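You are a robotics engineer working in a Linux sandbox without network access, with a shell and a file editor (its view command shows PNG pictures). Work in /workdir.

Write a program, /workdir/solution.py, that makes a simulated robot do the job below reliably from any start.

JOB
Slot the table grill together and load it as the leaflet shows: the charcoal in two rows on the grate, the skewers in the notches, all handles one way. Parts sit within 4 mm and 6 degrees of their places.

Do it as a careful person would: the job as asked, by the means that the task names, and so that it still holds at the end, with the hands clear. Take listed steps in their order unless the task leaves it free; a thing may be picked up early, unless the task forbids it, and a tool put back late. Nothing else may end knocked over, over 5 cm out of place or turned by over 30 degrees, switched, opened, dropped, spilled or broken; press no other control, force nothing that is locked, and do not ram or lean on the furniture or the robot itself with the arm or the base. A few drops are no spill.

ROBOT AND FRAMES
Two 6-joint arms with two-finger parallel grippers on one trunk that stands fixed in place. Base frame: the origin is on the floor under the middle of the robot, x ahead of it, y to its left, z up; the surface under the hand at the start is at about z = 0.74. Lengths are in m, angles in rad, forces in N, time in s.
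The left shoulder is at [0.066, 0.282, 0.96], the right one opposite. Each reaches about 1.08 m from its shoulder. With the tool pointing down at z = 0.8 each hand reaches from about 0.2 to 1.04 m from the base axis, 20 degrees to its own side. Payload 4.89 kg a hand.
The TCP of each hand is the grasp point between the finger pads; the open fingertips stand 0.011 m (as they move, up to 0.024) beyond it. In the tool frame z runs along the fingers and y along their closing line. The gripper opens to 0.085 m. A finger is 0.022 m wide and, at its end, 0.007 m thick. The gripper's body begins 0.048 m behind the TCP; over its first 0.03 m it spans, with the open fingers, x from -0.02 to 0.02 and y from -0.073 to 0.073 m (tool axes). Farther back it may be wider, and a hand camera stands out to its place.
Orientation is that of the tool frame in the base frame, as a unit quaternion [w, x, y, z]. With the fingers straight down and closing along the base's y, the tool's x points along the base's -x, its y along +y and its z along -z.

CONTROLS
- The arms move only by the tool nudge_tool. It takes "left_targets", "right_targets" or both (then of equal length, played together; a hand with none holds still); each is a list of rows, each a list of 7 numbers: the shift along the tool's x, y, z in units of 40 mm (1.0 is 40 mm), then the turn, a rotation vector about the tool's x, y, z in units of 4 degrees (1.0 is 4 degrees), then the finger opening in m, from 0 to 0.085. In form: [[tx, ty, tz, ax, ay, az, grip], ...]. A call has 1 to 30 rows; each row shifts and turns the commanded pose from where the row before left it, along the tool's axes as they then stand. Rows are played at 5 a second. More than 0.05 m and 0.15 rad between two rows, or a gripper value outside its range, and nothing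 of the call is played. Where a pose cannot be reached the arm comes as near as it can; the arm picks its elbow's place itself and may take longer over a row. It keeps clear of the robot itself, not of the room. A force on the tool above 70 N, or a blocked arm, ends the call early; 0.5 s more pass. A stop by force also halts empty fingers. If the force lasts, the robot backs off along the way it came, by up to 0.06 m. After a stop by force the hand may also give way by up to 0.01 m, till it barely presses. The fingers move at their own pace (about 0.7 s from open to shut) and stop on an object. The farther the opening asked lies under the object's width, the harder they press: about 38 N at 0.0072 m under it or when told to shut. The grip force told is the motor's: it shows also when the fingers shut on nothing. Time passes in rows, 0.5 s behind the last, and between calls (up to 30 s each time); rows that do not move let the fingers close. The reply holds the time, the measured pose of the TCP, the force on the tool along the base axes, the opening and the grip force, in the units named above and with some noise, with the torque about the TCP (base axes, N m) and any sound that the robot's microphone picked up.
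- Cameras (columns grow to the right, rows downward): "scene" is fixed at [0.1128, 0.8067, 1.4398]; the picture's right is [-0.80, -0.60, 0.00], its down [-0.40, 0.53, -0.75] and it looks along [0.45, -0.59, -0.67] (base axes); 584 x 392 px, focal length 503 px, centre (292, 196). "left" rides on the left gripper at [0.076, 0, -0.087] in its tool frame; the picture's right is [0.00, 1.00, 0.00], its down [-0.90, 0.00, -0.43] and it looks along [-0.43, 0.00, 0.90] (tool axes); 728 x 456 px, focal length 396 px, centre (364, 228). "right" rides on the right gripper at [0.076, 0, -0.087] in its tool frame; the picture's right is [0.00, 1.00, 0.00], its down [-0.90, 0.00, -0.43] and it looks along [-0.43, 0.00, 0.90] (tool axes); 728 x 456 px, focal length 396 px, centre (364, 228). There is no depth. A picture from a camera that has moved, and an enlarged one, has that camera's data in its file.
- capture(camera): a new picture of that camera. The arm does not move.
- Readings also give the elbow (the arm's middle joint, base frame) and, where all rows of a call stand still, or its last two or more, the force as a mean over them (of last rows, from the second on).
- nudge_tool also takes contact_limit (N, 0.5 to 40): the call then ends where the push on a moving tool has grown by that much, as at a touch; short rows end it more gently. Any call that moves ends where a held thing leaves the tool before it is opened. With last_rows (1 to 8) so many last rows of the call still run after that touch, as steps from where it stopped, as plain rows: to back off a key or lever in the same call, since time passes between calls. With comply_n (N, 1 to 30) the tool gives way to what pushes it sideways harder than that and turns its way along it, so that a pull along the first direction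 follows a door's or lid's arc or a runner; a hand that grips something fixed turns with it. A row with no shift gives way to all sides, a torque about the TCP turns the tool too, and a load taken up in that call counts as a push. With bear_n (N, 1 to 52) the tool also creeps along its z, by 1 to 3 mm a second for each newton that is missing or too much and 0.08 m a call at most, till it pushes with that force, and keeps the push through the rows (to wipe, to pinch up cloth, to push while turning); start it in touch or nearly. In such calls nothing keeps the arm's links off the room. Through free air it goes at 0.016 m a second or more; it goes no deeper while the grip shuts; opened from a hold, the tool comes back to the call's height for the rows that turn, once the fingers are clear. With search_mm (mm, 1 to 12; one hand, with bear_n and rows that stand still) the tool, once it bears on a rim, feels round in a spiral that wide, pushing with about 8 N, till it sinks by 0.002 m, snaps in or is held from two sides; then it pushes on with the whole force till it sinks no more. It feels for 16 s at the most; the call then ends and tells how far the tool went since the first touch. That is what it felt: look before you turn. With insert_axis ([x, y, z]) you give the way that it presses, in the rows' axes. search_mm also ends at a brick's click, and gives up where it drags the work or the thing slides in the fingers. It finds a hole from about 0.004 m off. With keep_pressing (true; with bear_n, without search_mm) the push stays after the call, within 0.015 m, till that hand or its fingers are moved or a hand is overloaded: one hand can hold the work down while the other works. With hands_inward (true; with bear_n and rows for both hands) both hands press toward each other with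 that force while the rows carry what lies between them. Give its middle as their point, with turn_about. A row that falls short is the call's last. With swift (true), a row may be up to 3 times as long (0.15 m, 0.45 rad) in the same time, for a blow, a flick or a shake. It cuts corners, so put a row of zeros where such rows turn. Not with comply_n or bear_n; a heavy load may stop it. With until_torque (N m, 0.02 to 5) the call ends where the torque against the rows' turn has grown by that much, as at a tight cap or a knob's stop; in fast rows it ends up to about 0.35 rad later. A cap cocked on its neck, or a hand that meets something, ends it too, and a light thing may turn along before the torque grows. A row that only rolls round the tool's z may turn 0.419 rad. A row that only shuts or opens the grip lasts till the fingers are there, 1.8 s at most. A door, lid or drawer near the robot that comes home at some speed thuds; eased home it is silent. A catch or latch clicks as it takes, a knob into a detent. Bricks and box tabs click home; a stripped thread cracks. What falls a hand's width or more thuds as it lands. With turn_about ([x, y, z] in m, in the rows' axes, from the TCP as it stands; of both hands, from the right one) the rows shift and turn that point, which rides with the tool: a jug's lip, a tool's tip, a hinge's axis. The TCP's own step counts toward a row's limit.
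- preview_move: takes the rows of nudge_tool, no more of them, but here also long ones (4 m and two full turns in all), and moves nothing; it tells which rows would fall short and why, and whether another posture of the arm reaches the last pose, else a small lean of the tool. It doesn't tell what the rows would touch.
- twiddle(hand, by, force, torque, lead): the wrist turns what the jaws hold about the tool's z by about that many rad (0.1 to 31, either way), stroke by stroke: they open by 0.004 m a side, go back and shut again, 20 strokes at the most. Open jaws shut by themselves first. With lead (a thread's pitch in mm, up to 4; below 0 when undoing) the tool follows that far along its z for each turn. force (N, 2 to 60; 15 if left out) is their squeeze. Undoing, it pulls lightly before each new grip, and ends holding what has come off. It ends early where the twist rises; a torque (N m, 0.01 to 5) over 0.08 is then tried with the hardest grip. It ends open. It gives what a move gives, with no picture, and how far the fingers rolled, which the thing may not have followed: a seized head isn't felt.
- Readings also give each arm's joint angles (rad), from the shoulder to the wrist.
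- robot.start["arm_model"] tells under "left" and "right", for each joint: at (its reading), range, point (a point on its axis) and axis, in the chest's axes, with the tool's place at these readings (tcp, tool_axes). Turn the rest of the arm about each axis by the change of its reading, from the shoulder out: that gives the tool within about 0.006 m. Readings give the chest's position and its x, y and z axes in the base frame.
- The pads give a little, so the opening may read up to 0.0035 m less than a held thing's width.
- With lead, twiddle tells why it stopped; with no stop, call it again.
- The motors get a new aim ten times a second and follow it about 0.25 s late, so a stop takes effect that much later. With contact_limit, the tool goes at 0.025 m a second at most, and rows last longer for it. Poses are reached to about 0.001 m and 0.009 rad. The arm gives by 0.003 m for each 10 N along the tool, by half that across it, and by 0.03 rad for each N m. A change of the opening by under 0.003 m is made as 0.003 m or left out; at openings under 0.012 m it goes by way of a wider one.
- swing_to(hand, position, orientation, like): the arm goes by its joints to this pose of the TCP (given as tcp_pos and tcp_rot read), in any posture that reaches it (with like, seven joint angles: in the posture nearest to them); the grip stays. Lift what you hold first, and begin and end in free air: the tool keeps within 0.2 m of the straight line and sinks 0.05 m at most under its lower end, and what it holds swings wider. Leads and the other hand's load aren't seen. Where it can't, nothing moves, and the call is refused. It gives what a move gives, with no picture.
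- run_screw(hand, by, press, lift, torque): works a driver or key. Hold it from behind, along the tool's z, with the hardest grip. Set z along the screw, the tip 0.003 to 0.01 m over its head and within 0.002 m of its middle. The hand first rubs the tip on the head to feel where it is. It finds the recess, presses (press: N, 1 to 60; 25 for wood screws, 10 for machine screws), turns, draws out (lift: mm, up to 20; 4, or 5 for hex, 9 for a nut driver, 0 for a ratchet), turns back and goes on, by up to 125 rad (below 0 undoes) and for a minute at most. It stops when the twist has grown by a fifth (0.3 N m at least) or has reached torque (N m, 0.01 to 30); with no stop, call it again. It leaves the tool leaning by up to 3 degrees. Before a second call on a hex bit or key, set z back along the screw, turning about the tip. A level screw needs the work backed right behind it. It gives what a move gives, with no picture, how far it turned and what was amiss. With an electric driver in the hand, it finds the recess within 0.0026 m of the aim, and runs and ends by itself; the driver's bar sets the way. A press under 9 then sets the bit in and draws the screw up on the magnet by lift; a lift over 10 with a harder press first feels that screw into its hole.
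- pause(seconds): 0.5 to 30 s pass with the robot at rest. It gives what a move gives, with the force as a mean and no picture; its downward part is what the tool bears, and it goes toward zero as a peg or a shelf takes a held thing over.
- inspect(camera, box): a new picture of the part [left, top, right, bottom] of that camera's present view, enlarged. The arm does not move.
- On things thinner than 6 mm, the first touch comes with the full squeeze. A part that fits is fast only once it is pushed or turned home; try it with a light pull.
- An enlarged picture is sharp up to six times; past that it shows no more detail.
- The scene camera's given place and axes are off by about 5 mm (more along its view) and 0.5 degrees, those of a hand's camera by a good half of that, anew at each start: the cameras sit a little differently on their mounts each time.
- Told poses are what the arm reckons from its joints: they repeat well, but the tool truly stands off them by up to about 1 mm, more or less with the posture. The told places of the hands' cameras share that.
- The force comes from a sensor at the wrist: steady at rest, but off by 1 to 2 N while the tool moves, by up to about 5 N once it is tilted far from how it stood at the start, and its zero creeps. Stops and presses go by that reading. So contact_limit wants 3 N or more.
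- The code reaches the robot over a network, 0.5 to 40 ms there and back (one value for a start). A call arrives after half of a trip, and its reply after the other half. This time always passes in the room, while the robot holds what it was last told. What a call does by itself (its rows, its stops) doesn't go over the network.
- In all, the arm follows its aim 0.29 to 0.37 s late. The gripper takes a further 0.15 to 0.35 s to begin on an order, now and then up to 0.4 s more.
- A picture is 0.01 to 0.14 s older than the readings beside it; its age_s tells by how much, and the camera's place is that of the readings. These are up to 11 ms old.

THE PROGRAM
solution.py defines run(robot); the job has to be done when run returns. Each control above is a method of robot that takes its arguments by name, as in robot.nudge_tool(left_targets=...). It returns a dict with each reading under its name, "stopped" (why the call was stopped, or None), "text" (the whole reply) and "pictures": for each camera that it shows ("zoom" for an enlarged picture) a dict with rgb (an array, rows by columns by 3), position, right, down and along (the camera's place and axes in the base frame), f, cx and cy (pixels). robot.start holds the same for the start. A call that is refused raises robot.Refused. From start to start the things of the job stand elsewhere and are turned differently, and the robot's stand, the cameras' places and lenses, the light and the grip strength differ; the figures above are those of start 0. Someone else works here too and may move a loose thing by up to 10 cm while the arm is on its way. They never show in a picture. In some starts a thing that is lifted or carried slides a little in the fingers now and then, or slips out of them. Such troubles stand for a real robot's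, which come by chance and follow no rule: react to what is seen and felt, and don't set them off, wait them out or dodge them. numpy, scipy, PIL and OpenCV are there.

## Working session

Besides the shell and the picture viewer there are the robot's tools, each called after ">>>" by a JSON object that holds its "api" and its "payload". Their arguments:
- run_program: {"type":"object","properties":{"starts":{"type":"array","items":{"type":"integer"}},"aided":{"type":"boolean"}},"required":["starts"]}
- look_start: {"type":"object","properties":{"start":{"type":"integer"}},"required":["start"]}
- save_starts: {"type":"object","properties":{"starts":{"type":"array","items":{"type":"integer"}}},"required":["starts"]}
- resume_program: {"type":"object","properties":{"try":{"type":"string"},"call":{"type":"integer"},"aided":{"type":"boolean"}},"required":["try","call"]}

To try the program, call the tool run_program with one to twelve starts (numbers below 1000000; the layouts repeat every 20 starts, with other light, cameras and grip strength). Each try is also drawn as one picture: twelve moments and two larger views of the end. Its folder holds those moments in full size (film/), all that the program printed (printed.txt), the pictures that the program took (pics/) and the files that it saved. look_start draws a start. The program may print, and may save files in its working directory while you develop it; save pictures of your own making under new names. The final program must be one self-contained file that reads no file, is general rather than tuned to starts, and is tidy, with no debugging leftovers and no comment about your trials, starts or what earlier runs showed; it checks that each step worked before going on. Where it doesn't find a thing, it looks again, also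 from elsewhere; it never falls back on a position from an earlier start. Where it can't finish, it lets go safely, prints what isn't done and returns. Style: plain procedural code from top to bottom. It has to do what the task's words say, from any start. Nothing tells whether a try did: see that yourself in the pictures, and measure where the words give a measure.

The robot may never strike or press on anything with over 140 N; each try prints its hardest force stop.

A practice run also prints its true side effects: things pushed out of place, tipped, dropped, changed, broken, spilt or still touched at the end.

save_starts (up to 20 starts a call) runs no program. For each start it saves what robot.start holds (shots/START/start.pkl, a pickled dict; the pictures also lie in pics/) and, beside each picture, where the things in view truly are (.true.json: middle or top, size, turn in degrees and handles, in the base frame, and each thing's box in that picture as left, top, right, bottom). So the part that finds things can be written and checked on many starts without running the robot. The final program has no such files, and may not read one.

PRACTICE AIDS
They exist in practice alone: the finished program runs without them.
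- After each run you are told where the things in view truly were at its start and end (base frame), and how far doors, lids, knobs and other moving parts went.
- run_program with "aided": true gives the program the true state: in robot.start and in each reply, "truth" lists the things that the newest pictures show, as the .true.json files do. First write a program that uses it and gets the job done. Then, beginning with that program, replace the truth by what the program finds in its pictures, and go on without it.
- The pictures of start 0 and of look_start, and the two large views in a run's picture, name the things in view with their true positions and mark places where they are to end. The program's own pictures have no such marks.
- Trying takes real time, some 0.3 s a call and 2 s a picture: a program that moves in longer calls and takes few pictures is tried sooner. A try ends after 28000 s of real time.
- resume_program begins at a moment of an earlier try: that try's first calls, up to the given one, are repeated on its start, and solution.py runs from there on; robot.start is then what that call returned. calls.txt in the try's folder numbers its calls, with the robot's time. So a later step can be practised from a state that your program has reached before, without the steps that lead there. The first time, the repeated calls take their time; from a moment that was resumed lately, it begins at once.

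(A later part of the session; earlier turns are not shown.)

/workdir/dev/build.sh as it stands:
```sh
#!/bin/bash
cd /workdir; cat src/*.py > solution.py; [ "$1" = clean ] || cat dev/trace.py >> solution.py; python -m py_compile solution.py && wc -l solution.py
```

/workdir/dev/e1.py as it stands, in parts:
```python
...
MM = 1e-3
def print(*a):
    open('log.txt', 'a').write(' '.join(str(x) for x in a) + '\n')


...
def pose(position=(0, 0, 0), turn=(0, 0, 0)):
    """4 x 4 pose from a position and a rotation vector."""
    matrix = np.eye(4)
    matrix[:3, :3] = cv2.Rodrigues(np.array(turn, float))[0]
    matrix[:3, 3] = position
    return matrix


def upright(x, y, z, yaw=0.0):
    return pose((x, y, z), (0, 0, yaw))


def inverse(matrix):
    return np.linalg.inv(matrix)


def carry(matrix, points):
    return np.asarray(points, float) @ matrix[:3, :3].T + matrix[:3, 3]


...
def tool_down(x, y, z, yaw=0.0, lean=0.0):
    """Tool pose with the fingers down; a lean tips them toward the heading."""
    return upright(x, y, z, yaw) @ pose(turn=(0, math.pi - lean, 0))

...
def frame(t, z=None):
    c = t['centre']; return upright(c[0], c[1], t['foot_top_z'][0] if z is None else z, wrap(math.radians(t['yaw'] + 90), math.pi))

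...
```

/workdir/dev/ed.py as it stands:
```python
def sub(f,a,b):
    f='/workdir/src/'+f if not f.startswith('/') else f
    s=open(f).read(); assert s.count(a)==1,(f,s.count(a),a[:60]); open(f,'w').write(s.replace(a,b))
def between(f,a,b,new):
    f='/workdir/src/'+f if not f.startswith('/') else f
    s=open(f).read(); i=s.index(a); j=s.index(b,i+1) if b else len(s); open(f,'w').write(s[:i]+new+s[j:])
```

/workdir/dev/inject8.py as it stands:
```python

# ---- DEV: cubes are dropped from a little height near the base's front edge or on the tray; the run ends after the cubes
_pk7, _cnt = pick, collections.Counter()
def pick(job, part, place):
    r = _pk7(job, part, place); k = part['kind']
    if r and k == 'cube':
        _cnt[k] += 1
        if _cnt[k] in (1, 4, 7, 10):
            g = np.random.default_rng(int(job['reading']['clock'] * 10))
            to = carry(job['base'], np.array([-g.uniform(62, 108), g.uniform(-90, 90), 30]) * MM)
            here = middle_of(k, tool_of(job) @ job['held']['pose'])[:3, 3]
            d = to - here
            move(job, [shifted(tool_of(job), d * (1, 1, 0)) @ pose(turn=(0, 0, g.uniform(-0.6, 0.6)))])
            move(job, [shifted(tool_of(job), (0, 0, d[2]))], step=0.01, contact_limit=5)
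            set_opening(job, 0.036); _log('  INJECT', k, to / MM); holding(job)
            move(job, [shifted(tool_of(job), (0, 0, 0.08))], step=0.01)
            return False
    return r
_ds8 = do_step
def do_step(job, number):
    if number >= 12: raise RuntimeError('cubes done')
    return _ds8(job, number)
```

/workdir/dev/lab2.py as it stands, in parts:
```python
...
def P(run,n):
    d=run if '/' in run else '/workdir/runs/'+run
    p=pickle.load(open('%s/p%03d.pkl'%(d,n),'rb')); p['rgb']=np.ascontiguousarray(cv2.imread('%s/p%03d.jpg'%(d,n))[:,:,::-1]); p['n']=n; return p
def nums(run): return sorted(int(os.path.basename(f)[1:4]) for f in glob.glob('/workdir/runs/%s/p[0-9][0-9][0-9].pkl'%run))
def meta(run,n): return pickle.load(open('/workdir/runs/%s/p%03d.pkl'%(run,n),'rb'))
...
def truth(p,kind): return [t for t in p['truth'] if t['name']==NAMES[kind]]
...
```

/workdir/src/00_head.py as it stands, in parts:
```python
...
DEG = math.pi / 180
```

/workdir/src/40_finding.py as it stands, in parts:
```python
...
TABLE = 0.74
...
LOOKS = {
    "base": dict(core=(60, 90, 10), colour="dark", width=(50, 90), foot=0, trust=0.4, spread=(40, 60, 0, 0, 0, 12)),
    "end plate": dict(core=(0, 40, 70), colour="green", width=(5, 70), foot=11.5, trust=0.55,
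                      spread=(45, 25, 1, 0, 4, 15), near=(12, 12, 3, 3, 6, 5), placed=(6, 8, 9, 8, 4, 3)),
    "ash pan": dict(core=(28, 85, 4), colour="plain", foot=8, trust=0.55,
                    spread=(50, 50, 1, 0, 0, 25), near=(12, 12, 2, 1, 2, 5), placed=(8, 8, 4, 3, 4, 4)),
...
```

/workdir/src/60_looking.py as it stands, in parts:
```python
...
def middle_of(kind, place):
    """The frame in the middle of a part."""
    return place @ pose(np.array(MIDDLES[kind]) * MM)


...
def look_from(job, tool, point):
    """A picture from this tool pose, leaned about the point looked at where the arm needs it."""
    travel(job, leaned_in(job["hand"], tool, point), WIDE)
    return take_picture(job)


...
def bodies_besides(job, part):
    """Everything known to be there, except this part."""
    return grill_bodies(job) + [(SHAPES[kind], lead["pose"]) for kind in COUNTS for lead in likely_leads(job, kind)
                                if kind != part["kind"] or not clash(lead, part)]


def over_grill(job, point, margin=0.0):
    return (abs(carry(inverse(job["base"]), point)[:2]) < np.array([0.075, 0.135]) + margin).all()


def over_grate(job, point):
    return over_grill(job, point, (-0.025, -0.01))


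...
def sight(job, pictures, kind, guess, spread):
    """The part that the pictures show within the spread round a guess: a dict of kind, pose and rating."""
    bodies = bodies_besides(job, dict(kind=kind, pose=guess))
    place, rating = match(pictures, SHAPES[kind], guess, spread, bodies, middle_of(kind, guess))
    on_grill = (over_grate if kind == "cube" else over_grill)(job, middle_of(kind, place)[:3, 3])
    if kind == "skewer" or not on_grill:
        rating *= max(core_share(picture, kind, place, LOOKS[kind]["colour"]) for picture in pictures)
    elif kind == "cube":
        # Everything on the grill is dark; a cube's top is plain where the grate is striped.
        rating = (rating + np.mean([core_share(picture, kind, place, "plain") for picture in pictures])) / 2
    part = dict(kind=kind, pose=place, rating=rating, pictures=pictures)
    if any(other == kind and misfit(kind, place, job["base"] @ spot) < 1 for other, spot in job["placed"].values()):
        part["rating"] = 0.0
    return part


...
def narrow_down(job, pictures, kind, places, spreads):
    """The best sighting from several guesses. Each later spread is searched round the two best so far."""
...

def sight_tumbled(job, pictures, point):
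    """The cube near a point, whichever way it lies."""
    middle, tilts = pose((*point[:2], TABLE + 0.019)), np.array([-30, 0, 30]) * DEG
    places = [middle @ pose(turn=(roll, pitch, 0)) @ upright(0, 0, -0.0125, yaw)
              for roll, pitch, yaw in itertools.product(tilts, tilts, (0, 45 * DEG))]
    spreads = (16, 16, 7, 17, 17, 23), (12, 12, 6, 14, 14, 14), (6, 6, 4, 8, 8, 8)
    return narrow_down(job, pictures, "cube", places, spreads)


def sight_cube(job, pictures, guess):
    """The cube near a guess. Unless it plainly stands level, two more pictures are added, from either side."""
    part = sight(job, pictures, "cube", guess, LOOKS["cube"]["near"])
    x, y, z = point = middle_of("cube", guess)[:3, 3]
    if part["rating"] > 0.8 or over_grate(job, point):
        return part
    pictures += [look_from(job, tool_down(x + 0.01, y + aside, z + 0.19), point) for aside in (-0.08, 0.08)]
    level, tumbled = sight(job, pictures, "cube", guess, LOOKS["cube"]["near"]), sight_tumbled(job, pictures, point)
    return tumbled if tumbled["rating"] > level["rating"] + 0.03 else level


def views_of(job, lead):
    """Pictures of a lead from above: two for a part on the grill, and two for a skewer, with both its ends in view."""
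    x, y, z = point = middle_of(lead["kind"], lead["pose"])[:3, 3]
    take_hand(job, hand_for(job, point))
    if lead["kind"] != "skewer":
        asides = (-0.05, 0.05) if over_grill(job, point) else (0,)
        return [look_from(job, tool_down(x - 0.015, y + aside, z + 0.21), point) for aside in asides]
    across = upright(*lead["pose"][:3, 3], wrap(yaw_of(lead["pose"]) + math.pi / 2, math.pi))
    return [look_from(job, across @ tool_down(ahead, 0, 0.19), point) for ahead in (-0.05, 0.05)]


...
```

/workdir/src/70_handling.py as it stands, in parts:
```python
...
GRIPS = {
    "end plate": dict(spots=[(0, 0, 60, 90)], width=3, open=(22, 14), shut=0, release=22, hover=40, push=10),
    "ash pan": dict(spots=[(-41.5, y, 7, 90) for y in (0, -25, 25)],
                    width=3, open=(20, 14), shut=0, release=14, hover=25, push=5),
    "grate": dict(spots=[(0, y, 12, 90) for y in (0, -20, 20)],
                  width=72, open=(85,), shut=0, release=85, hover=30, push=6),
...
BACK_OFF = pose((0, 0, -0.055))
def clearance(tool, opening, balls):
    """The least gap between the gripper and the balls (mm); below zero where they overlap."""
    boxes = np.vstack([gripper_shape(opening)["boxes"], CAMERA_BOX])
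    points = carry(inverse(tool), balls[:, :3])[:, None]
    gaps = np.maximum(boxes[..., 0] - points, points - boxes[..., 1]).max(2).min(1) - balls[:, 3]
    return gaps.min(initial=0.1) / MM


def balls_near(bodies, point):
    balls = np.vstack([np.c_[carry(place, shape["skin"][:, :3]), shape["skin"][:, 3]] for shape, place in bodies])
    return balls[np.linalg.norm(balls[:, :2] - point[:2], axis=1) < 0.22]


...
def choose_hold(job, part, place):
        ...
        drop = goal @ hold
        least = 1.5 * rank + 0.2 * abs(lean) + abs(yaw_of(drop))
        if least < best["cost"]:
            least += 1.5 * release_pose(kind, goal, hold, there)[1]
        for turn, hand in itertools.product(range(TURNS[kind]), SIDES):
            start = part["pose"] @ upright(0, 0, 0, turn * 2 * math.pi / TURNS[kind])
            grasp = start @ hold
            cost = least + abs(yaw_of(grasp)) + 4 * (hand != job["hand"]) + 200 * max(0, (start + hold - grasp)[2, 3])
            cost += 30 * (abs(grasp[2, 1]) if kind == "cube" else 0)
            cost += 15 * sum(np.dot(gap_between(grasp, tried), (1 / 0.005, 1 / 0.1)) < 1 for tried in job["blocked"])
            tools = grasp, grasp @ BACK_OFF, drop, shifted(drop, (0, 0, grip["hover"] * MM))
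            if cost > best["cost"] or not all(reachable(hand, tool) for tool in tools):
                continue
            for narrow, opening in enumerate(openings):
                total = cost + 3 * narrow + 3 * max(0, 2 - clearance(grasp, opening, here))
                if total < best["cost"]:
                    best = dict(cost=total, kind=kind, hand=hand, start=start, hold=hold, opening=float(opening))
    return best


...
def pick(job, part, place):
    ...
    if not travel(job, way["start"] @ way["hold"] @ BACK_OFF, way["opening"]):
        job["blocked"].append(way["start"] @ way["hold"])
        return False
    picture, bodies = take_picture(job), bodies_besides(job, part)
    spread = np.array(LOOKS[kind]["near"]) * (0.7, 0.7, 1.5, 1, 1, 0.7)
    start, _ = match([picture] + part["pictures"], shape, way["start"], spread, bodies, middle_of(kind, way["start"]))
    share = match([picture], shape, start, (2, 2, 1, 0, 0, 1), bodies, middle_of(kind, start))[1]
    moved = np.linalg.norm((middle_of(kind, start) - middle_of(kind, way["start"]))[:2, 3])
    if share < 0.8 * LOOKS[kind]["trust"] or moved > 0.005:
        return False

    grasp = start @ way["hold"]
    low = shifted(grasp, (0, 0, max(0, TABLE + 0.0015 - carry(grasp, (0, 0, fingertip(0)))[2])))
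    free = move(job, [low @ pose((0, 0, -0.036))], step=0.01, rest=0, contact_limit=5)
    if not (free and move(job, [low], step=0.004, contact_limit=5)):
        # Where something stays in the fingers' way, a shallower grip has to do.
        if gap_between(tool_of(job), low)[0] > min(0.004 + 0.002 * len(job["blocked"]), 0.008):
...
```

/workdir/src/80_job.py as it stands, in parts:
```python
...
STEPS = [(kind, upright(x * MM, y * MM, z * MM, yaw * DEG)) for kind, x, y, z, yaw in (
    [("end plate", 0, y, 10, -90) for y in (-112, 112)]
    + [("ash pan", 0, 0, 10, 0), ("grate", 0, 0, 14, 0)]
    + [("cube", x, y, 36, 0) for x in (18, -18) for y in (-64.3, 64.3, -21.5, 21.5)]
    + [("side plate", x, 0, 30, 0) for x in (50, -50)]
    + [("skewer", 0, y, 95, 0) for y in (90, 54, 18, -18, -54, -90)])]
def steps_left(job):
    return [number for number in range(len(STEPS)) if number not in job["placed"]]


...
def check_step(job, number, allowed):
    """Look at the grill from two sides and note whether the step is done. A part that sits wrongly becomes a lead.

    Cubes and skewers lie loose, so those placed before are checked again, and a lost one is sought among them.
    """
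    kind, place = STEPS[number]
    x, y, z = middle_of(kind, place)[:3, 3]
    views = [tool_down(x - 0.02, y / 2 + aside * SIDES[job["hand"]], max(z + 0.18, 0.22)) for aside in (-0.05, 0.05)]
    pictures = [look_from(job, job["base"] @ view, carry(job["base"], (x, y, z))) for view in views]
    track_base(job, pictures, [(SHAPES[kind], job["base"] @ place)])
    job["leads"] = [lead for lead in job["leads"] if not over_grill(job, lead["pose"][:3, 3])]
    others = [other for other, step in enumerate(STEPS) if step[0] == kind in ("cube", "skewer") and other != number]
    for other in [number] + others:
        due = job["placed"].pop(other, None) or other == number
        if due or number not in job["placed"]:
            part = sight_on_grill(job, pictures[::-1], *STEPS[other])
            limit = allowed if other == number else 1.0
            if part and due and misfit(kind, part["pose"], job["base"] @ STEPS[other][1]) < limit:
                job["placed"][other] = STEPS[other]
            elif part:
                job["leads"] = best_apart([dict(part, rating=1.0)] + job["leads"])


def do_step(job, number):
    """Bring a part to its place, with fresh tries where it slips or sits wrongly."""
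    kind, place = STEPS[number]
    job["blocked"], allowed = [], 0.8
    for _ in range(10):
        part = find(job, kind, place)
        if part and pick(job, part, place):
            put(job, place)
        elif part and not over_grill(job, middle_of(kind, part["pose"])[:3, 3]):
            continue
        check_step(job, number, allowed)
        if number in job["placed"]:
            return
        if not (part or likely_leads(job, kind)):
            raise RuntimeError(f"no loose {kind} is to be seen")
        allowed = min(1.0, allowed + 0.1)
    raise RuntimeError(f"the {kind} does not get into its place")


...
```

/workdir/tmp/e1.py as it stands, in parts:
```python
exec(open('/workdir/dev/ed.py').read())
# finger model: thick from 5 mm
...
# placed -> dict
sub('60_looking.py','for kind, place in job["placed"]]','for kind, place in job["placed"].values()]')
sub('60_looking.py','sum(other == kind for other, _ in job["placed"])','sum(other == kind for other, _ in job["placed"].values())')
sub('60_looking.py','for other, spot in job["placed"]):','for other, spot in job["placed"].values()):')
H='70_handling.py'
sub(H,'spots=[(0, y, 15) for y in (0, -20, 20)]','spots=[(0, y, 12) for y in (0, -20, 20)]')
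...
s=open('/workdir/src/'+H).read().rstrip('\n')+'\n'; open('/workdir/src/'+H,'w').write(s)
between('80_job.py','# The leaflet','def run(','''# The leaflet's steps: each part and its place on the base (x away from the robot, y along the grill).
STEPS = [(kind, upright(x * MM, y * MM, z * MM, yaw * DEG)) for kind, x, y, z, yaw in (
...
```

View /workdir/tmp/v.png

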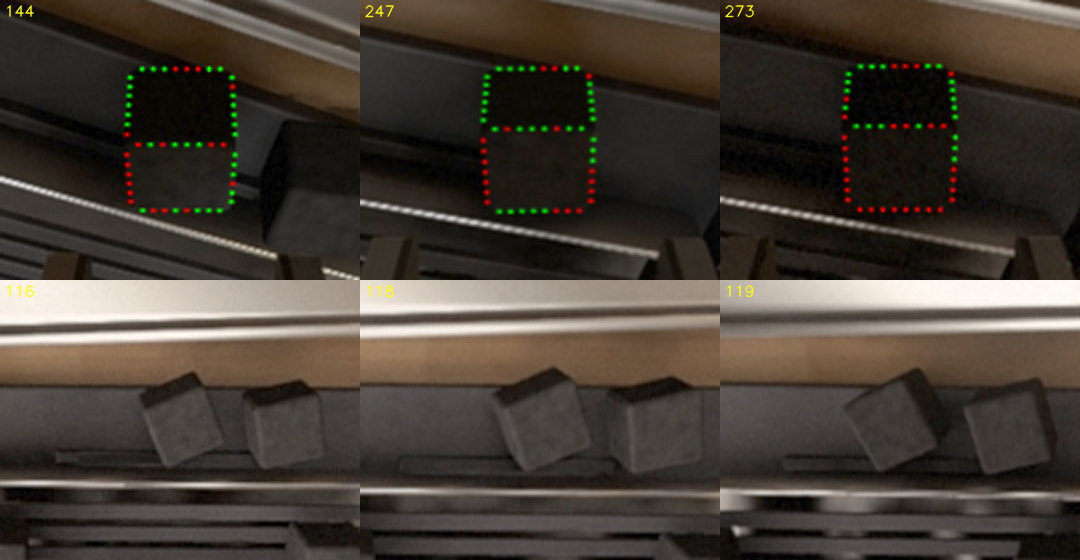

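```bash
cd /workdir && python - <<'E'
exec(open('dev/ed.py').read())
between('60_looking.py','def sight_tumbled(','def views_of(','''def sight_tumbled(job, pictures, point):
    """The cube near a point, whichever way it lies. Its most upward face counts as its top."""
    middle, tilts = pose((*point[:2], TABLE + 0.019)), np.array([-30, 0, 30]) * DEG
    places = [middle @ pose(turn=(roll, pitch, 0)) @ upright(0, 0, -0.0125, yaw)
              for roll, pitch, yaw in itertools.product(tilts, tilts, (0, 45 * DEG))]
    spreads = (16, 16, 7, 17, 17, 23), (12, 12, 6, 14, 14, 14), (6, 6, 4, 8, 8, 8)
    part = narrow_down(job, pictures, "cube", places, spreads)
    frames = [middle_of("cube", part["pose"]) @ pose(turn=turn) for turn in Rotation.create_group("O").as_rotvec()]
    return dict(part, pose=max(frames, key=lambda frame: frame[2, 2]) @ pose((0, 0, -0.0125)))


def sight_cube(job, pictures, guess):
    """The cube near a guess. Unless it plainly stands level, two more pictures are added, from either side."""
    part = sight(job, pictures, "cube", guess, LOOKS["cube"]["near"])
    x, y, z = point = middle_of("cube", guess)[:3, 3]
    if part["rating"] > 0.8 and guess[2, 2] > 0.99 or on_grill(job, "cube", guess):
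        return part
    pictures += [look_from(job, tool_down(x + 0.01, y + aside, z + 0.19), point) for aside in (-0.08, 0.08)]
    part, tumbled = sight(job, pictures, "cube", guess, LOOKS["cube"]["near"]), sight_tumbled(job, pictures, point)
    if tumbled["rating"] > part["rating"] + 0.03:
        part = tumbled
    # So many views seldom agree by chance, so a fainter outline is enough.
    return dict(part, rating=part["rating"] + 0.06)


''')
sub('60_looking.py','''def over_grate(job, point):
    return over_grill(job, point, (-0.025, -0.01))
''','''def on_grill(job, kind, place):
    """Whether a part is on the grill. A cube on the base's margin counts as loose."""
    return over_grill(job, middle_of(kind, place)[:3, 3], (-0.025, -0.01) if kind == "cube" else 0.0)
''')
sub('60_looking.py','over_grate(job, point):\n            continue','on_grill(job, "cube", pose(point)):\n            continue')
sub('60_looking.py','''    on_grill = (over_grate if kind == "cube" else over_grill)(job, middle_of(kind, place)[:3, 3])
    if kind == "skewer" or not on_grill:
''','''    if kind == "skewer" or not on_grill(job, kind, place):
''')
sub('70_handling.py','''            cost += 30 * (abs(grasp[2, 1]) if kind == "cube" else 0)
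''','''            if kind == "cube":
                # A leaning cube is taken by its upright faces, with the hand as nearly upright as may be.
                cost += 30 * abs(grasp[2, 1]) + 100 * max(0, grasp[2, 2] + 0.9)
''')
sub('70_handling.py','''            for narrow, opening in enumerate(openings):
''','''            if clearance(grasp @ BACK_OFF, openings[0], here) < 0:
                continue
            for narrow, opening in enumerate(openings):
''')
sub('70_handling.py','''share < 0.8 * LOOKS[kind]["trust"] or''','''share < min(0.8 * LOOKS[kind]["trust"], part["rating"] - 0.35 * (kind == "cube")) or''')
sub('80_job.py','''if not over_grill(job, lead["pose"][:3, 3])]''','''if not on_grill(job, lead["kind"], lead["pose"])]''')
sub('80_job.py','''not over_grill(job, middle_of(kind, part["pose"])[:3, 3]):''','''not on_grill(job, kind, part["pose"]):''')
E
grep -n "over_gr" src/*.py | cut -c1-170
cat > tmp/t43.py <<'E'
exec(open('/workdir/dev/lab2.py').read())
from multiprocessing import Pool
def work(a):
    run,ns=a
    views=[P(run,n) for n in ns]; p=views[0]; job=p['job']; out=[]
    rng=np.random.default_rng(ns[0])
    cubes=[np.array(t['centre']) for v in views for t in truth(v,'cube')]
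    c=(views[-1]['gripper'][1][:3,3]+views[-2]['gripper'][1][:3,3])/2
    j=dict(job); j['leads']=[l for l in job['leads'] if l['kind']!='cube']
    for _ in range(3):
        q=carry(inverse(job['base']),c); q[0]=-rng.uniform(0.055,0.085); q[1]+=rng.uniform(-0.07,0.07); q=carry(job['base'],q)
        if np.linalg.norm(q[:2]-c[:2])>0.1: continue
        b=sight_tumbled(j,views,q)
        m=middle_of('cube',b['pose'])[:3,3]
        out.append((b['rating'],min(np.linalg.norm(m-k) for k in cubes)/MM,bool(on_grill(j,'cube',b['pose'])),run[-3:],ns[0],m[2]/MM))
    return out
jobs=[]
for d in sorted(glob.glob('/workdir/runs/038_*')):
    run=os.path.basename(d); ns=[n for n in nums(run) if 'sight_cube' in meta(run,n)['by']]
    jobs+=[(run,(n-1,n,n+1)) for n in ns[::2][:6]]
print(len(jobs))
with Pool(2) as pool: res=[r for o in pool.map(work,jobs) for r in o]
print('right',np.round(sorted(r[0]*100 for r in res if r[1]<3)))
for r in sorted((r for r in res if r[1]>=3),reverse=True)[:15]: print('%.2f %.0f'%r[:2],*r[2:])
E
time python tmp/t43.py
```

```text
src/60_looking.py:65:def over_grill(job, point, margin=0.0):
src/60_looking.py:71:    return over_grill(job, middle_of(kind, place)[:3, 3], (-0.025, -0.01) if kind == "cube" else 0.0)
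src/60_looking.py:85:    found = spot(picture, kind, [guess for guess in guesses if not over_grill(job, guess[:3, 3], -0.01)])
src/60_looking.py:86:    job["leads"] = best_apart(job["leads"] + [part for part in found if not over_grill(job, part["pose"][:3, 3])])
src/60_looking.py:238:        asides = (-0.05, 0.05) if over_grill(job, point) else (0,)
src/60_looking.py:253:                        if other["kind"] != kind or over_grill(job, other["pose"][:3, 3])
30
right [56. 64. 64. 64. 66. 66. 66. 67. 71. 74. 74. 75. 75. 77. 78. 79. 80. 81. 81. 82. 83. 86. 86. 87. 89. 90.]
0.68 52 False 486 78 742.000925102007
0.61 50 False 483 104 742.8041691577453
0.60 46 False 486 78 748.9693370092971
0.59 78 False 489 52 749.6572953345864
0.58 53 False 489 66 743.6936417568162
0.58 92 False 480 49 752.0184709104864
0.58 63 False 492 49 753.0993869956334
0.58 45 False 489 66 750.914605960893
0.58 31 False 483 64 758.0123394373152
0.57 73 False 480 93 747.5652168775961
0.57 51 False 489 110 751.2903629237511
0.56 38 False 486 92 758.4143242691439
0.56 27 False 480 64 759.4350423296105
0.56 55 True 489 66 765.6843552398225
0.56 56 False 483 104 758.2540799935498
real	1m36.832s
user	3m5.833s
sys	0m0.261s
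```

```bash
cd /workdir && cat > tmp/t44.py <<'E'
# does the new approach-pose rule change any ordinary choice?
exec(open('/workdir/dev/lab2.py').read())
import collections
res=collections.defaultdict(list)
for d in sorted(glob.glob('/workdir/runs/03[0-8]_*')):
    run=os.path.basename(d)
    for n in nums(run):
        m=meta(run,n)
        if m['by'][-1]!='pick': continue
        job=m['job']; tool=m['gripper'][1]; hand=job['hand']
        kind=STEPS[steps_left(job)[0]][0]
        tip=carry(tool,(0,0,0.07))
        L=[l for l in job['leads'] if l['kind']==kind]
        if not L: continue
        x=GRIPS[kind]['spots'][0]
        part=min(L,key=lambda l:np.linalg.norm(carry(l['pose'],np.array(x[:3])*MM)[:2]-tip[:2]))
        here=balls_near(bodies_besides(job,part),part['pose'][:3,3])
        res[kind].append((round(clearance(tool,job['opening'][hand],here),1),run,n))
for k,v in res.items(): print(k,len(v),sorted(v)[:5])
E
python tmp/t44.py | sed 's/np.float64//g'
```

```text
end plate 91 [((22.9), '031_start411', 28), ((28.3), '033_start467', 28), ((28.3), '038_start483', 28), ((28.5), '038_start481', 28), ((28.6), '034_start461', 28)]
ash pan 75 [((19.2), '036_start495', 38), ((19.6), '034_start445', 42), ((20.3), '034_start469', 83), ((20.4), '034_start445', 46), ((33.4), '034_start468', 40)]
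grate 68 [((13.7), '030_start419', 43), ((49.1), '034_start469', 93), ((53.9), '034_start461', 60), ((54.2), '034_start445', 58), ((54.2), '034_start461', 66)]
cube 314 [((-7.2), '038_start483', 111), ((-6.8), '038_start483', 115), ((-6.7), '038_start483', 109), ((-6.7), '038_start483', 120), ((-5.7), '038_start483', 117)]
side plate 36 [((29.5), '030_start415', 88), ((29.5), '036_start487', 90), ((29.7), '030_start416', 117), ((29.7), '030_start475', 91), ((29.7), '031_start416', 107)]
skewer 123 [((26.1), '036_start499', 135), ((26.2), '030_start419', 110), ((28.4), '030_start417', 130), ((28.5), '036_start497', 127), ((28.8), '031_start405', 123)]
```

```bash
cd /workdir && python - <<'E'
exec(open('dev/ed.py').read())
sub('70_handling.py','''    if share < min(0.8 * LOOKS[kind]["trust"], part["rating"] - 0.35 * (kind == "cube")) or''','''    faint = kind == "cube" and part["rating"] < 0.85
    if share < (0.6 if faint else 0.8) * LOOKS[kind]["trust"] or''')
sub('60_looking.py','''    if tumbled["rating"] > part["rating"] + 0.03:
''','''    if tumbled["rating"] > part["rating"] + 0.03 and tumbled["pose"][2, 3] > TABLE - 0.002:
''')
sub('60_looking.py','''    if part["rating"] > 0.8 and guess[2, 2] > 0.99 or on_grill''','''    if (part["rating"] > 0.8 and guess[2, 2] > 0.99) or on_grill''')
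E
dev/build.sh && cat dev/inject8.py >> solution.py && python -m py_compile solution.py && mkdir -p snap/039 && cp src/*.py snap/039/ && awk 'length>120' src/*.py
```

```text
1450 solution.py
```

>>> {"api": "run_program", "payload": {"starts": [492,480,481,483,486,489], "aided": true}}

```text
start 492: the program ran to its end; ended at 671 s after 367 calls; force stops 0; side effects: none; picture: runs/039_start492/film.png
truly, at the start (base frame, m): grill base middle [0.608, -0.032, 0.753], turned -91.0 degrees; green end plate middle [0.644, 0.277, 0.794], turned -93.0 degrees; notched side plate middle [0.712, 0.273, 0.789], turned -93.0 degrees; green end plate middle [0.61, 0.279, 0.794], turned -93.0 degrees; notched side plate middle [0.678, 0.275, 0.789], turned -93.0 degrees; ash pan middle [0.543, 0.282, 0.758], turned -93.0 degrees; fire grate middle [0.44, 0.288, 0.771], turned -93.0 degrees; charcoal cube middle [0.723, 0.066, 0.752], turned -134.0 degrees; charcoal cube middle [0.432, 0.019, 0.756], turned -86.0 degrees; charcoal cube middle [0.433, -0.037, 0.756], turned -90.0 degrees; charcoal cube middle [0.488, -0.089, 0.756], turned 115.0 degrees; charcoal cube middle [0.418, -0.147, 0.752], turned -98.0 degrees; charcoal cube middle [0.482, 0.02, 0.756], turned -91.0 degrees; charcoal cube middle [0.483, -0.036, 0.756], turned -84.0 degrees; charcoal cube middle [0.718, -0.066, 0.752], turned 154.0 degrees; beef skewer middle [0.565, -0.215, 0.76], turned -90.0 degrees
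truly, at the end (base frame, m): grill base middle [0.608, -0.032, 0.753], turned -91.0 degrees; green end plate middle [0.609, 0.079, 0.793], turned 179.0 degrees; notched side plate middle [0.712, 0.273, 0.789], turned -93.0 degrees; green end plate middle [0.606, -0.145, 0.793], turned 179.0 degrees; notched side plate middle [0.678, 0.275, 0.789], turned -93.0 degrees; ash pan middle [0.608, -0.031, 0.76], turned 89.0 degrees; fire grate middle [0.609, -0.032, 0.777], turned -90.0 degrees; charcoal cube middle [0.591, -0.008, 0.788], turned -91.0 degrees; charcoal cube middle [0.626, -0.053, 0.788], turned -91.0 degrees; charcoal cube middle [0.591, -0.095, 0.788], turned -1.0 degrees; charcoal cube middle [0.59, -0.053, 0.788], turned 90.0 degrees; charcoal cube middle [0.626, -0.096, 0.788], turned 0.0 degrees; charcoal cube middle [0.627, 0.032, 0.788], turned -1.0 degrees; charcoal cube middle [0.626, -0.009, 0.788], turned -91.0 degrees; charcoal cube middle [0.592, 0.032, 0.788], turned 180.0 degrees; beef skewer middle [0.565, -0.215, 0.76], turned -90.0 degrees
Stopped: cubes done. Not in place: 2 x side plate, 6 x skewer

start 480: the program ran to its end; ended at 638 s after 360 calls; force stops 0; side effects: none; picture: runs/039_start480/film.png
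truly, at the start (base frame, m): grill base middle [0.601, 0.127, 0.753], turned -87.0 degrees; green end plate middle [0.64, 0.44, 0.794], turned -91.0 degrees; notched side plate middle [0.708, 0.439, 0.789], turned -91.0 degrees; green end plate middle [0.606, 0.441, 0.794], turned -91.0 degrees; notched side plate middle [0.674, 0.439, 0.789], turned -91.0 degrees; ash pan middle [0.539, 0.442, 0.758], turned -91.0 degrees; fire grate middle [0.436, 0.444, 0.771], turned -91.0 degrees; charcoal cube middle [0.451, 0.267, 0.752], turned -69.0 degrees; charcoal cube middle [0.424, 0.158, 0.756], turned -88.0 degrees; charcoal cube middle [0.424, 0.102, 0.756], turned -92.0 degrees; charcoal cube middle [0.382, -0.124, 0.752], turned 117.0 degrees; charcoal cube middle [0.373, 0.215, 0.752], turned -129.0 degrees; charcoal cube middle [0.474, 0.158, 0.756], turned -93.0 degrees; charcoal cube middle [0.474, 0.102, 0.756], turned -86.0 degrees; charcoal cube middle [0.371, 0.047, 0.752], turned 161.0 degrees; beef skewer middle [0.588, -0.063, 0.76], turned -93.0 degrees
truly, at the end (base frame, m): grill base middle [0.601, 0.127, 0.753], turned -87.0 degrees; green end plate middle [0.605, 0.015, 0.793], turned -177.0 degrees; notched side plate middle [0.708, 0.439, 0.789], turned -91.0 degrees; green end plate middle [0.596, 0.241, 0.793], turned -177.0 degrees; notched side plate middle [0.674, 0.439, 0.789], turned -91.0 degrees; ash pan middle [0.6, 0.127, 0.76], turned 93.0 degrees; fire grate middle [0.601, 0.127, 0.777], turned 93.0 degrees; charcoal cube middle [0.581, 0.148, 0.788], turned -87.0 degrees; charcoal cube middle [0.618, 0.15, 0.788], turned -87.0 degrees; charcoal cube middle [0.619, 0.106, 0.788], turned -87.0 degrees; charcoal cube middle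 [0.586, 0.062, 0.788], turned 93.0 degrees; charcoal cube middle [0.584, 0.105, 0.788], turned -87.0 degrees; charcoal cube middle [0.622, 0.065, 0.788], turned -177.0 degrees; charcoal cube middle [0.615, 0.192, 0.788], turned -177.0 degrees; charcoal cube middle [0.58, 0.19, 0.788], turned -178.0 degrees; beef skewer middle [0.588, -0.063, 0.76], turned -93.0 degrees
Stopped: cubes done. Not in place: 2 x side plate, 6 x skewer

start 481: the program ran to its end; ended at 649 s after 361 calls; force stops 0; side effects: none; picture: runs/039_start481/film.png
truly, at the start (base frame, m): grill base middle [0.609, -0.013, 0.753], turned -92.0 degrees; green end plate middle [0.648, 0.285, 0.794], turned -90.0 degrees; notched side plate middle [0.716, 0.285, 0.789], turned -90.0 degrees; green end plate middle [0.614, 0.285, 0.794], turned -90.0 degrees; notched side plate middle [0.682, 0.285, 0.789], turned -90.0 degrees; ash pan middle [0.547, 0.285, 0.758], turned -90.0 degrees; fire grate middle [0.444, 0.285, 0.771], turned -90.0 degrees; charcoal cube middle [0.373, -0.024, 0.752], turned -37.0 degrees; charcoal cube middle [0.424, 0.008, 0.756], turned -88.0 degrees; charcoal cube middle [0.424, -0.048, 0.756], turned -92.0 degrees; charcoal cube middle [0.389, -0.232, 0.752], turned 149.0 degrees; charcoal cube middle [0.422, 0.08, 0.756], turned -163.0 degrees; charcoal cube middle [0.474, 0.008, 0.756], turned -93.0 degrees; charcoal cube middle [0.474, -0.048, 0.756], turned -86.0 degrees; charcoal cube middle [0.474, -0.104, 0.756], turned -90.0 degrees; beef skewer middle [0.565, -0.215, 0.76], turned -90.0 degrees
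truly, at the end (base frame, m): grill base middle [0.609, -0.013, 0.753], turned -92.0 degrees; green end plate middle [0.612, 0.099, 0.793], turned -2.0 degrees; notched side plate middle [0.716, 0.285, 0.789], turned -90.0 degrees; green end plate middle [0.604, -0.125, 0.793], turned -2.0 degrees; notched side plate middle [0.682, 0.285, 0.789], turned -90.0 degrees; ash pan middle [0.609, -0.012, 0.76], turned 88.0 degrees; fire grate middle [0.61, -0.013, 0.777], turned 88.0 degrees; charcoal cube middle [0.591, -0.034, 0.788], turned 170.0 degrees; charcoal cube middle [0.627, -0.035, 0.788], turned -92.0 degrees; charcoal cube middle [0.595, 0.052, 0.788], turned -91.0 degrees; charcoal cube middle [0.592, 0.009, 0.788], turned 178.0 degrees; charcoal cube middle [0.627, 0.009, 0.788], turned 178.0 degrees; charcoal cube middle [0.629, 0.052, 0.788], turned -2.0 degrees; charcoal cube middle [0.589, -0.076, 0.788], turned -92.0 degrees; charcoal cube middle [0.626, -0.077, 0.788], turned -2.0 degrees; beef skewer middle [0.565, -0.215, 0.76], turned -90.0 degrees
Stopped: cubes done. Not in place: 2 x side plate, 6 x skewer

start 483: the program ran to its end; ended at 861 s after 507 calls; force stops 0; side effects: none; picture: runs/039_start483/film.png
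truly, at the start (base frame, m): grill base middle [0.611, -0.016, 0.753], turned -85.0 degrees; green end plate middle [0.645, 0.289, 0.794], turned -88.0 degrees; notched side plate middle [0.713, 0.292, 0.789], turned -88.0 degrees; green end plate middle [0.611, 0.288, 0.794], turned -88.0 degrees; notched side plate middle [0.679, 0.291, 0.789], turned -88.0 degrees; ash pan middle [0.544, 0.286, 0.758], turned -88.0 degrees; fire grate middle [0.428, 0.327, 0.771], turned 94.0 degrees; charcoal cube middle [0.439, 0.117, 0.752], turned 2.0 degrees; charcoal cube middle [0.427, 0.006, 0.756], turned -89.0 degrees; charcoal cube middle [0.426, -0.05, 0.756], turned -93.0 degrees; charcoal cube middle [0.425, -0.106, 0.756], turned -86.0 degrees; charcoal cube middle [0.478, 0.062, 0.756], turned -90.0 degrees; charcoal cube middle [0.477, 0.006, 0.756], turned -94.0 degrees; charcoal cube middle [0.476, -0.05, 0.756], turned -87.0 degrees; charcoal cube middle [0.389, -0.179, 0.752], turned 88.0 degrees; beef skewer middle [0.565, -0.215, 0.76], turned -90.0 degrees
truly, at the end (base frame, m): grill base middle [0.611, -0.016, 0.753], turned -85.0 degrees; green end plate middle [0.619, -0.128, 0.793], turned 5.0 degrees; notched side plate middle [0.713, 0.292, 0.789], turned -88.0 degrees; green end plate middle [0.602, 0.097, 0.793], turned 5.0 degrees; notched side plate middle [0.679, 0.291, 0.789], turned -88.0 degrees; ash pan middle [0.611, -0.016, 0.76], turned -85.0 degrees; fire grate middle [0.61, -0.016, 0.777], turned 94.0 degrees; charcoal cube middle [0.634, -0.078, 0.788], turned -86.0 degrees; charcoal cube middle [0.632, -0.037, 0.788], turned -85.0 degrees; charcoal cube middle [0.519, 0.067, 0.758], turned -89.0 degrees; charcoal cube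 middle [0.598, -0.08, 0.788], turned -85.0 degrees; charcoal cube middle [0.627, 0.006, 0.788], turned -85.0 degrees; charcoal cube middle [0.624, 0.049, 0.788], turned -175.0 degrees; charcoal cube middle [0.589, 0.045, 0.788], turned -87.0 degrees; charcoal cube middle [0.594, -0.038, 0.788], turned 95.0 degrees; beef skewer middle [0.565, -0.215, 0.76], turned -90.0 degrees
Stopped: the cube does not get into its place. Not in place: 1 x cube, 2 x side plate, 6 x skewer

start 486: the program ran to its end; ended at 770 s after 429 calls; force stops 0; side effects: none; picture: runs/039_start486/film.png
truly, at the start (base frame, m): grill base middle [0.609, -0.02, 0.753], turned -90.0 degrees; green end plate middle [0.648, 0.285, 0.794], turned -90.0 degrees; notched side plate middle [0.716, 0.285, 0.789], turned -90.0 degrees; green end plate middle [0.614, 0.285, 0.794], turned -90.0 degrees; notched side plate middle [0.682, 0.285, 0.789], turned -90.0 degrees; ash pan middle [0.547, 0.285, 0.758], turned -90.0 degrees; fire grate middle [0.444, 0.285, 0.771], turned -90.0 degrees; charcoal cube middle [0.453, 0.089, 0.756], turned -79.0 degrees; charcoal cube middle [0.424, 0.02, 0.756], turned -92.0 degrees; charcoal cube middle [0.42, -0.036, 0.756], turned -96.0 degrees; charcoal cube middle [0.368, -0.225, 0.752], turned -111.0 degrees; charcoal cube middle [0.746, 0.028, 0.752], turned -2.0 degrees; charcoal cube middle [0.474, 0.016, 0.756], turned -97.0 degrees; charcoal cube middle [0.47, -0.039, 0.756], turned -90.0 degrees; charcoal cube middle [0.384, -0.152, 0.752], turned -84.0 degrees; beef skewer middle [0.566, -0.215, 0.76], turned -90.0 degrees
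truly, at the end (base frame, m): grill base middle [0.609, -0.02, 0.753], turned -90.0 degrees; green end plate middle [0.608, 0.094, 0.793], turned -180.0 degrees; notched side plate middle [0.716, 0.285, 0.789], turned -90.0 degrees; green end plate middle [0.608, -0.132, 0.793], turned 0.0 degrees; notched side plate middle [0.682, 0.285, 0.789], turned -90.0 degrees; ash pan middle [0.608, -0.02, 0.76], turned 90.0 degrees; fire grate middle [0.609, -0.019, 0.777], turned -90.0 degrees; charcoal cube middle [0.591, -0.084, 0.788], turned -91.0 degrees; charcoal cube middle [0.627, 0.044, 0.788], turned 0.0 degrees; charcoal cube middle [0.626, 0.002, 0.788], turned -90.0 degrees; charcoal cube middle [0.591, -0.041, 0.788], turned -90.0 degrees; charcoal cube middle [0.591, 0.002, 0.788], turned 0.0 degrees; charcoal cube middle [0.626, -0.04, 0.788], turned -90.0 degrees; charcoal cube middle [0.627, -0.082, 0.788], turned -180.0 degrees; charcoal cube middle [0.592, 0.044, 0.788], turned -90.0 degrees; beef skewer middle [0.566, -0.215, 0.76], turned -90.0 degrees
Stopped: cubes done. Not in place: 2 x side plate, 6 x skewer

start 489: the program ran to its end; ended at 684 s after 379 calls; force stops 0; side effects: none; picture: runs/039_start489/film.png
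truly, at the start (base frame, m): grill base middle [0.61, -0.017, 0.753], turned -92.0 degrees; green end plate middle [0.648, 0.285, 0.794], turned -90.0 degrees; notched side plate middle [0.716, 0.285, 0.789], turned -90.0 degrees; green end plate middle [0.614, 0.285, 0.794], turned -90.0 degrees; notched side plate middle [0.682, 0.285, 0.789], turned -90.0 degrees; ash pan middle [0.547, 0.285, 0.758], turned -90.0 degrees; fire grate middle [0.444, 0.285, 0.771], turned -90.0 degrees; charcoal cube middle [0.376, -0.129, 0.752], turned -161.0 degrees; charcoal cube middle [0.424, 0.008, 0.756], turned -88.0 degrees; charcoal cube middle [0.424, -0.048, 0.756], turned -92.0 degrees; charcoal cube middle [0.373, -0.035, 0.752], turned -70.0 degrees; charcoal cube middle [0.736, 0.001, 0.752], turned 38.0 degrees; charcoal cube middle [0.474, 0.008, 0.756], turned -93.0 degrees; charcoal cube middle [0.474, -0.048, 0.756], turned -86.0 degrees; charcoal cube middle [0.388, -0.182, 0.752], turned 180.0 degrees; beef skewer middle [0.562, -0.219, 0.76], turned -89.0 degrees
truly, at the end (base frame, m): grill base middle [0.61, -0.017, 0.753], turned -92.0 degrees; green end plate middle [0.613, 0.095, 0.793], turned 178.0 degrees; notched side plate middle [0.716, 0.285, 0.789], turned -90.0 degrees; green end plate middle [0.605, -0.129, 0.793], turned 178.0 degrees; notched side plate middle [0.682, 0.285, 0.789], turned -90.0 degrees; ash pan middle [0.61, -0.018, 0.76], turned 88.0 degrees; fire grate middle [0.611, -0.018, 0.777], turned -92.0 degrees; charcoal cube middle [0.591, -0.039, 0.788], turned 178.0 degrees; charcoal cube middle [0.628, -0.039, 0.788], turned -92.0 degrees; charcoal cube middle [0.63, 0.046, 0.788], turned -2.0 degrees; charcoal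 cube middle [0.594, 0.004, 0.788], turned -92.0 degrees; charcoal cube middle [0.595, 0.047, 0.788], turned -2.0 degrees; charcoal cube middle [0.628, 0.004, 0.788], turned -92.0 degrees; charcoal cube middle [0.626, -0.082, 0.788], turned -2.0 degrees; charcoal cube middle [0.59, -0.081, 0.788], turned -6.0 degrees; beef skewer middle [0.562, -0.219, 0.76], turned -89.0 degrees
Stopped: cubes done. Not in place: 2 x side plate, 6 x skewer
```

```bash
cd /workdir && grep -c INJECT runs/039_*/log.txt; tail -50 runs/039_start483/log.txt | grep -v "hold \[.*\] \[.*\] err\|TEXT" | cut -c1-170 | tail -42; for s in 481 489 486; do echo == $s; grep "eated\|EATED\|AUDIT" runs/039_start$s/log.txt | grep cube | cut -c1-130; done
```

```text
runs/039_start480/log.txt:4
runs/039_start481/log.txt:4
runs/039_start483/log.txt:4
runs/039_start486/log.txt:4
runs/039_start489/log.txt:4
runs/039_start492/log.txt:4
 752 p142   look left cube 0.81 [511 68 747.4 y-179.2 t38.0] err [-0.3  1.1 -0.8] ty-0.2 tt54
 752 p142 traceerr b['hand'] + '_width'] / MM), _err(part['kind'], h['grasp'] @ h['pose']) if h else '')
                                                                                     ~^^^^^^^^^
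KeyError: 'start'

 763 p145   SEARCH cube 0 [('[515 68 743.0 y-1.1 t0.0]', 0.71)]
 769 p148   look left cube 0.81 [511 68 746.5 y-179.0 t33.1] err [-0.9  1.1 -1.1] ty-0.0 tt54
 769 p148 traceerr b['hand'] + '_width'] / MM), _err(part['kind'], h['grasp'] @ h['pose']) if h else '')
                                                                                     ~^^^^^^^^^
KeyError: 'start'

 779 p151   SEARCH cube 0 [('[519 68 743.3 y0.4 t0.0]', 0.71)]
 786 p154   look left cube 0.82 [512 68 745.8 y-179.3 t33.0] err [-0.6  1.1 -1.7] ty-0.3 tt54
 786 p154 traceerr b['hand'] + '_width'] / MM), _err(part['kind'], h['grasp'] @ h['pose']) if h else '')
                                                                                     ~^^^^^^^^^
KeyError: 'start'

 796 p157   SEARCH cube 0 [('[519 68 743.1 y0.7 t0.0]', 0.71)]
 803 p160   look left cube 0.82 [512 68 746.4 y-179.3 t33.2] err [-0.6  1.  -1.1] ty-0.3 tt54
 803 p160 traceerr b['hand'] + '_width'] / MM), _err(part['kind'], h['grasp'] @ h['pose']) if h else '')
                                                                                     ~^^^^^^^^^
KeyError: 'start'

 813 p163   SEARCH cube 0 [('[515 68 742.6 y-0.2 t0.0]', 0.71)]
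 820 p166   look left cube 0.79 [512 68 745.5 y-179.3 t33.0] err [-0.4  1.  -2. ] ty-0.3 tt54
 820 p166 traceerr b['hand'] + '_width'] / MM), _err(part['kind'], h['grasp'] @ h['pose']) if h else '')
                                                                                     ~^^^^^^^^^
KeyError: 'start'

 830 p169   SEARCH cube 0 [('[519 68 743.3 y0.8 t0.0]', 0.71)]
 837 p172   look left cube 0.81 [511 68 747.0 y-179.4 t38.3] err [-0.4  1.2 -1.2] ty-0.4 tt54
 837 p172 traceerr b['hand'] + '_width'] / MM), _err(part['kind'], h['grasp'] @ h['pose']) if h else '')
                                                                                     ~^^^^^^^^^
KeyError: 'start'

 847 p175   SEARCH cube 0 [('[519 68 743.3 y0.4 t0.0]', 0.7)]
 854 p178   look left cube 0.82 [511 68 746.6 y-179.2 t33.1] err [-0.9  1.1 -0.9] ty-0.2 tt54
 854 p178 traceerr b['hand'] + '_width'] / MM), _err(part['kind'], h['grasp'] @ h['pose']) if h else '')
                                                                                     ~^^^^^^^^^
KeyError: 'start'

 861 p178 END cpu 125 mem 232
== 481
 318 p054 seated cube 0.89 [ 0.1  1.  -0. ] [ 0.   0.  -0.1] err [-0.8  0.5  0.5] ty0.2 tt0
 352 p059 seated cube 0.90 [-0.4 -0.2 -0. ] [0.  0.  0.3] err [-0.  -0.1  0.5] ty0.4 tt0
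 414 p068 seated cube 0.93 [-0.1  0.2 -0. ] [0.  0.  0.5] err [-1.   0.4  0.5] ty0.7 tt90
 442 p073 seated cube 0.93 [-0.9  0.5 -0. ] [0.  0.  0.4] err [-0.1 -0.1  0.5] ty0.6 tt0
 514 p082 seated cube 0.85 [-0.5  1.1 -0. ] [0.  0.  0.3] err [-0.4 -0.2  0.5] ty0.5 tt0
 545 p087 seated cube 0.80 [ 1.  -1.2 -0. ] [ 0.   0.  -0.3] err [-1.   0.4  0.5] ty-0.2 tt0
 610 p096 seated cube 0.84 [ 0.   1.1 -0. ] [0.  0.  0.3] err [-0.6  0.8  0.5] ty9.5 tt90
 644 p101 seated cube 0.86 [-0.4 -0.6 -0. ] [ 0.   0.  -0.1] err [0.5 0.3 0.5] ty0.1 tt0
== 489
 326 p056 seated cube 0.91 [ 0.1  0.2 -0. ] [ 0.   0.  -0.6] err [ 0.5 -0.1  0.5] ty-0.6 tt0
 360 p061 seated cube 0.91 [ 0.  -0.7 -0. ] [0.  0.  0.6] err [ 0.9 -0.2  0.5] ty0.5 tt0
 424 p070 seated cube 0.92 [ 0.2  0.6 -0. ] [0.  0.  0.1] err [0.1 0.1 0.5] ty0.1 tt90
 452 p075 seated cube 0.92 [-0.5  0.1  0. ] [0.  0.  0.1] err [ 1.  -0.3  0.5] ty0.1 tt0
 556 p089 seated cube 0.83 [-0.7  0.8 -0. ] [0.  0.  0.2] err [-0.4  0.3  0.5] ty11.7 tt90
 587 p094 seated cube 0.82 [ 0.5 -0.3 -0. ] [0.  0.  0.1] err [-0.2 -0.2  0.5] ty0.4 tt0
 650 p103 seated cube 0.83 [-0.3  0.3 -0. ] [0.  0.  0.6] err [ 0.3 -0.3  0.5] ty1.0 tt0
 680 p108 seated cube 0.82 [ 0.6 -0.1 -0. ] [ 0.   0.  -0.1] err [-0.6  0.4  0.5] ty0.4 tt0
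== 486
 345 p057 seated cube 0.88 [ 0.3  2.2 -0. ] [ 0.   0.  -0.2] err [-0.8  0.3  0.5] ty-0.3 tt0
 379 p062 seated cube 0.88 [-0.3 -0.2 -0. ] [ 0.   0.  -0.1] err [-0.9  0.3  0.5] ty-0.1 tt0
 450 p072 seated cube 0.90 [-0.5  0.6 -0. ] [ 0.   0.  -0.1] err [ 0.1 -0.6  0.5] ty0.0 tt0
 478 p077 seated cube 0.93 [-0.5 -0.3 -0. ] [0.  0.  0.4] err [-0.1 -0.4  0.5] ty0.5 tt0
 557 p088 seated cube 0.82 [ 0.4  1.1 -0. ] [0.  0.  1.2] err [-0.1  0.2  0.5] ty1.3 tt0
 593 p093 seated cube 0.83 [ 0.5 -0.9 -0. ] [ 0.   0.  -0.1] err [0.2 0.2 0.5] ty-0.0 tt0
 658 p102 seated cube 0.83 [-0.4  0.  -0. ] [0.  0.  0.1] err [-0.5  0.3  0.5] ty0.2 tt90
 765 p132 seated cube 0.83 [-0.4  0.1 -0. ] [0.  0.  0.3] err [-0.8 -0.2  0.5] ty0.5 tt90
```

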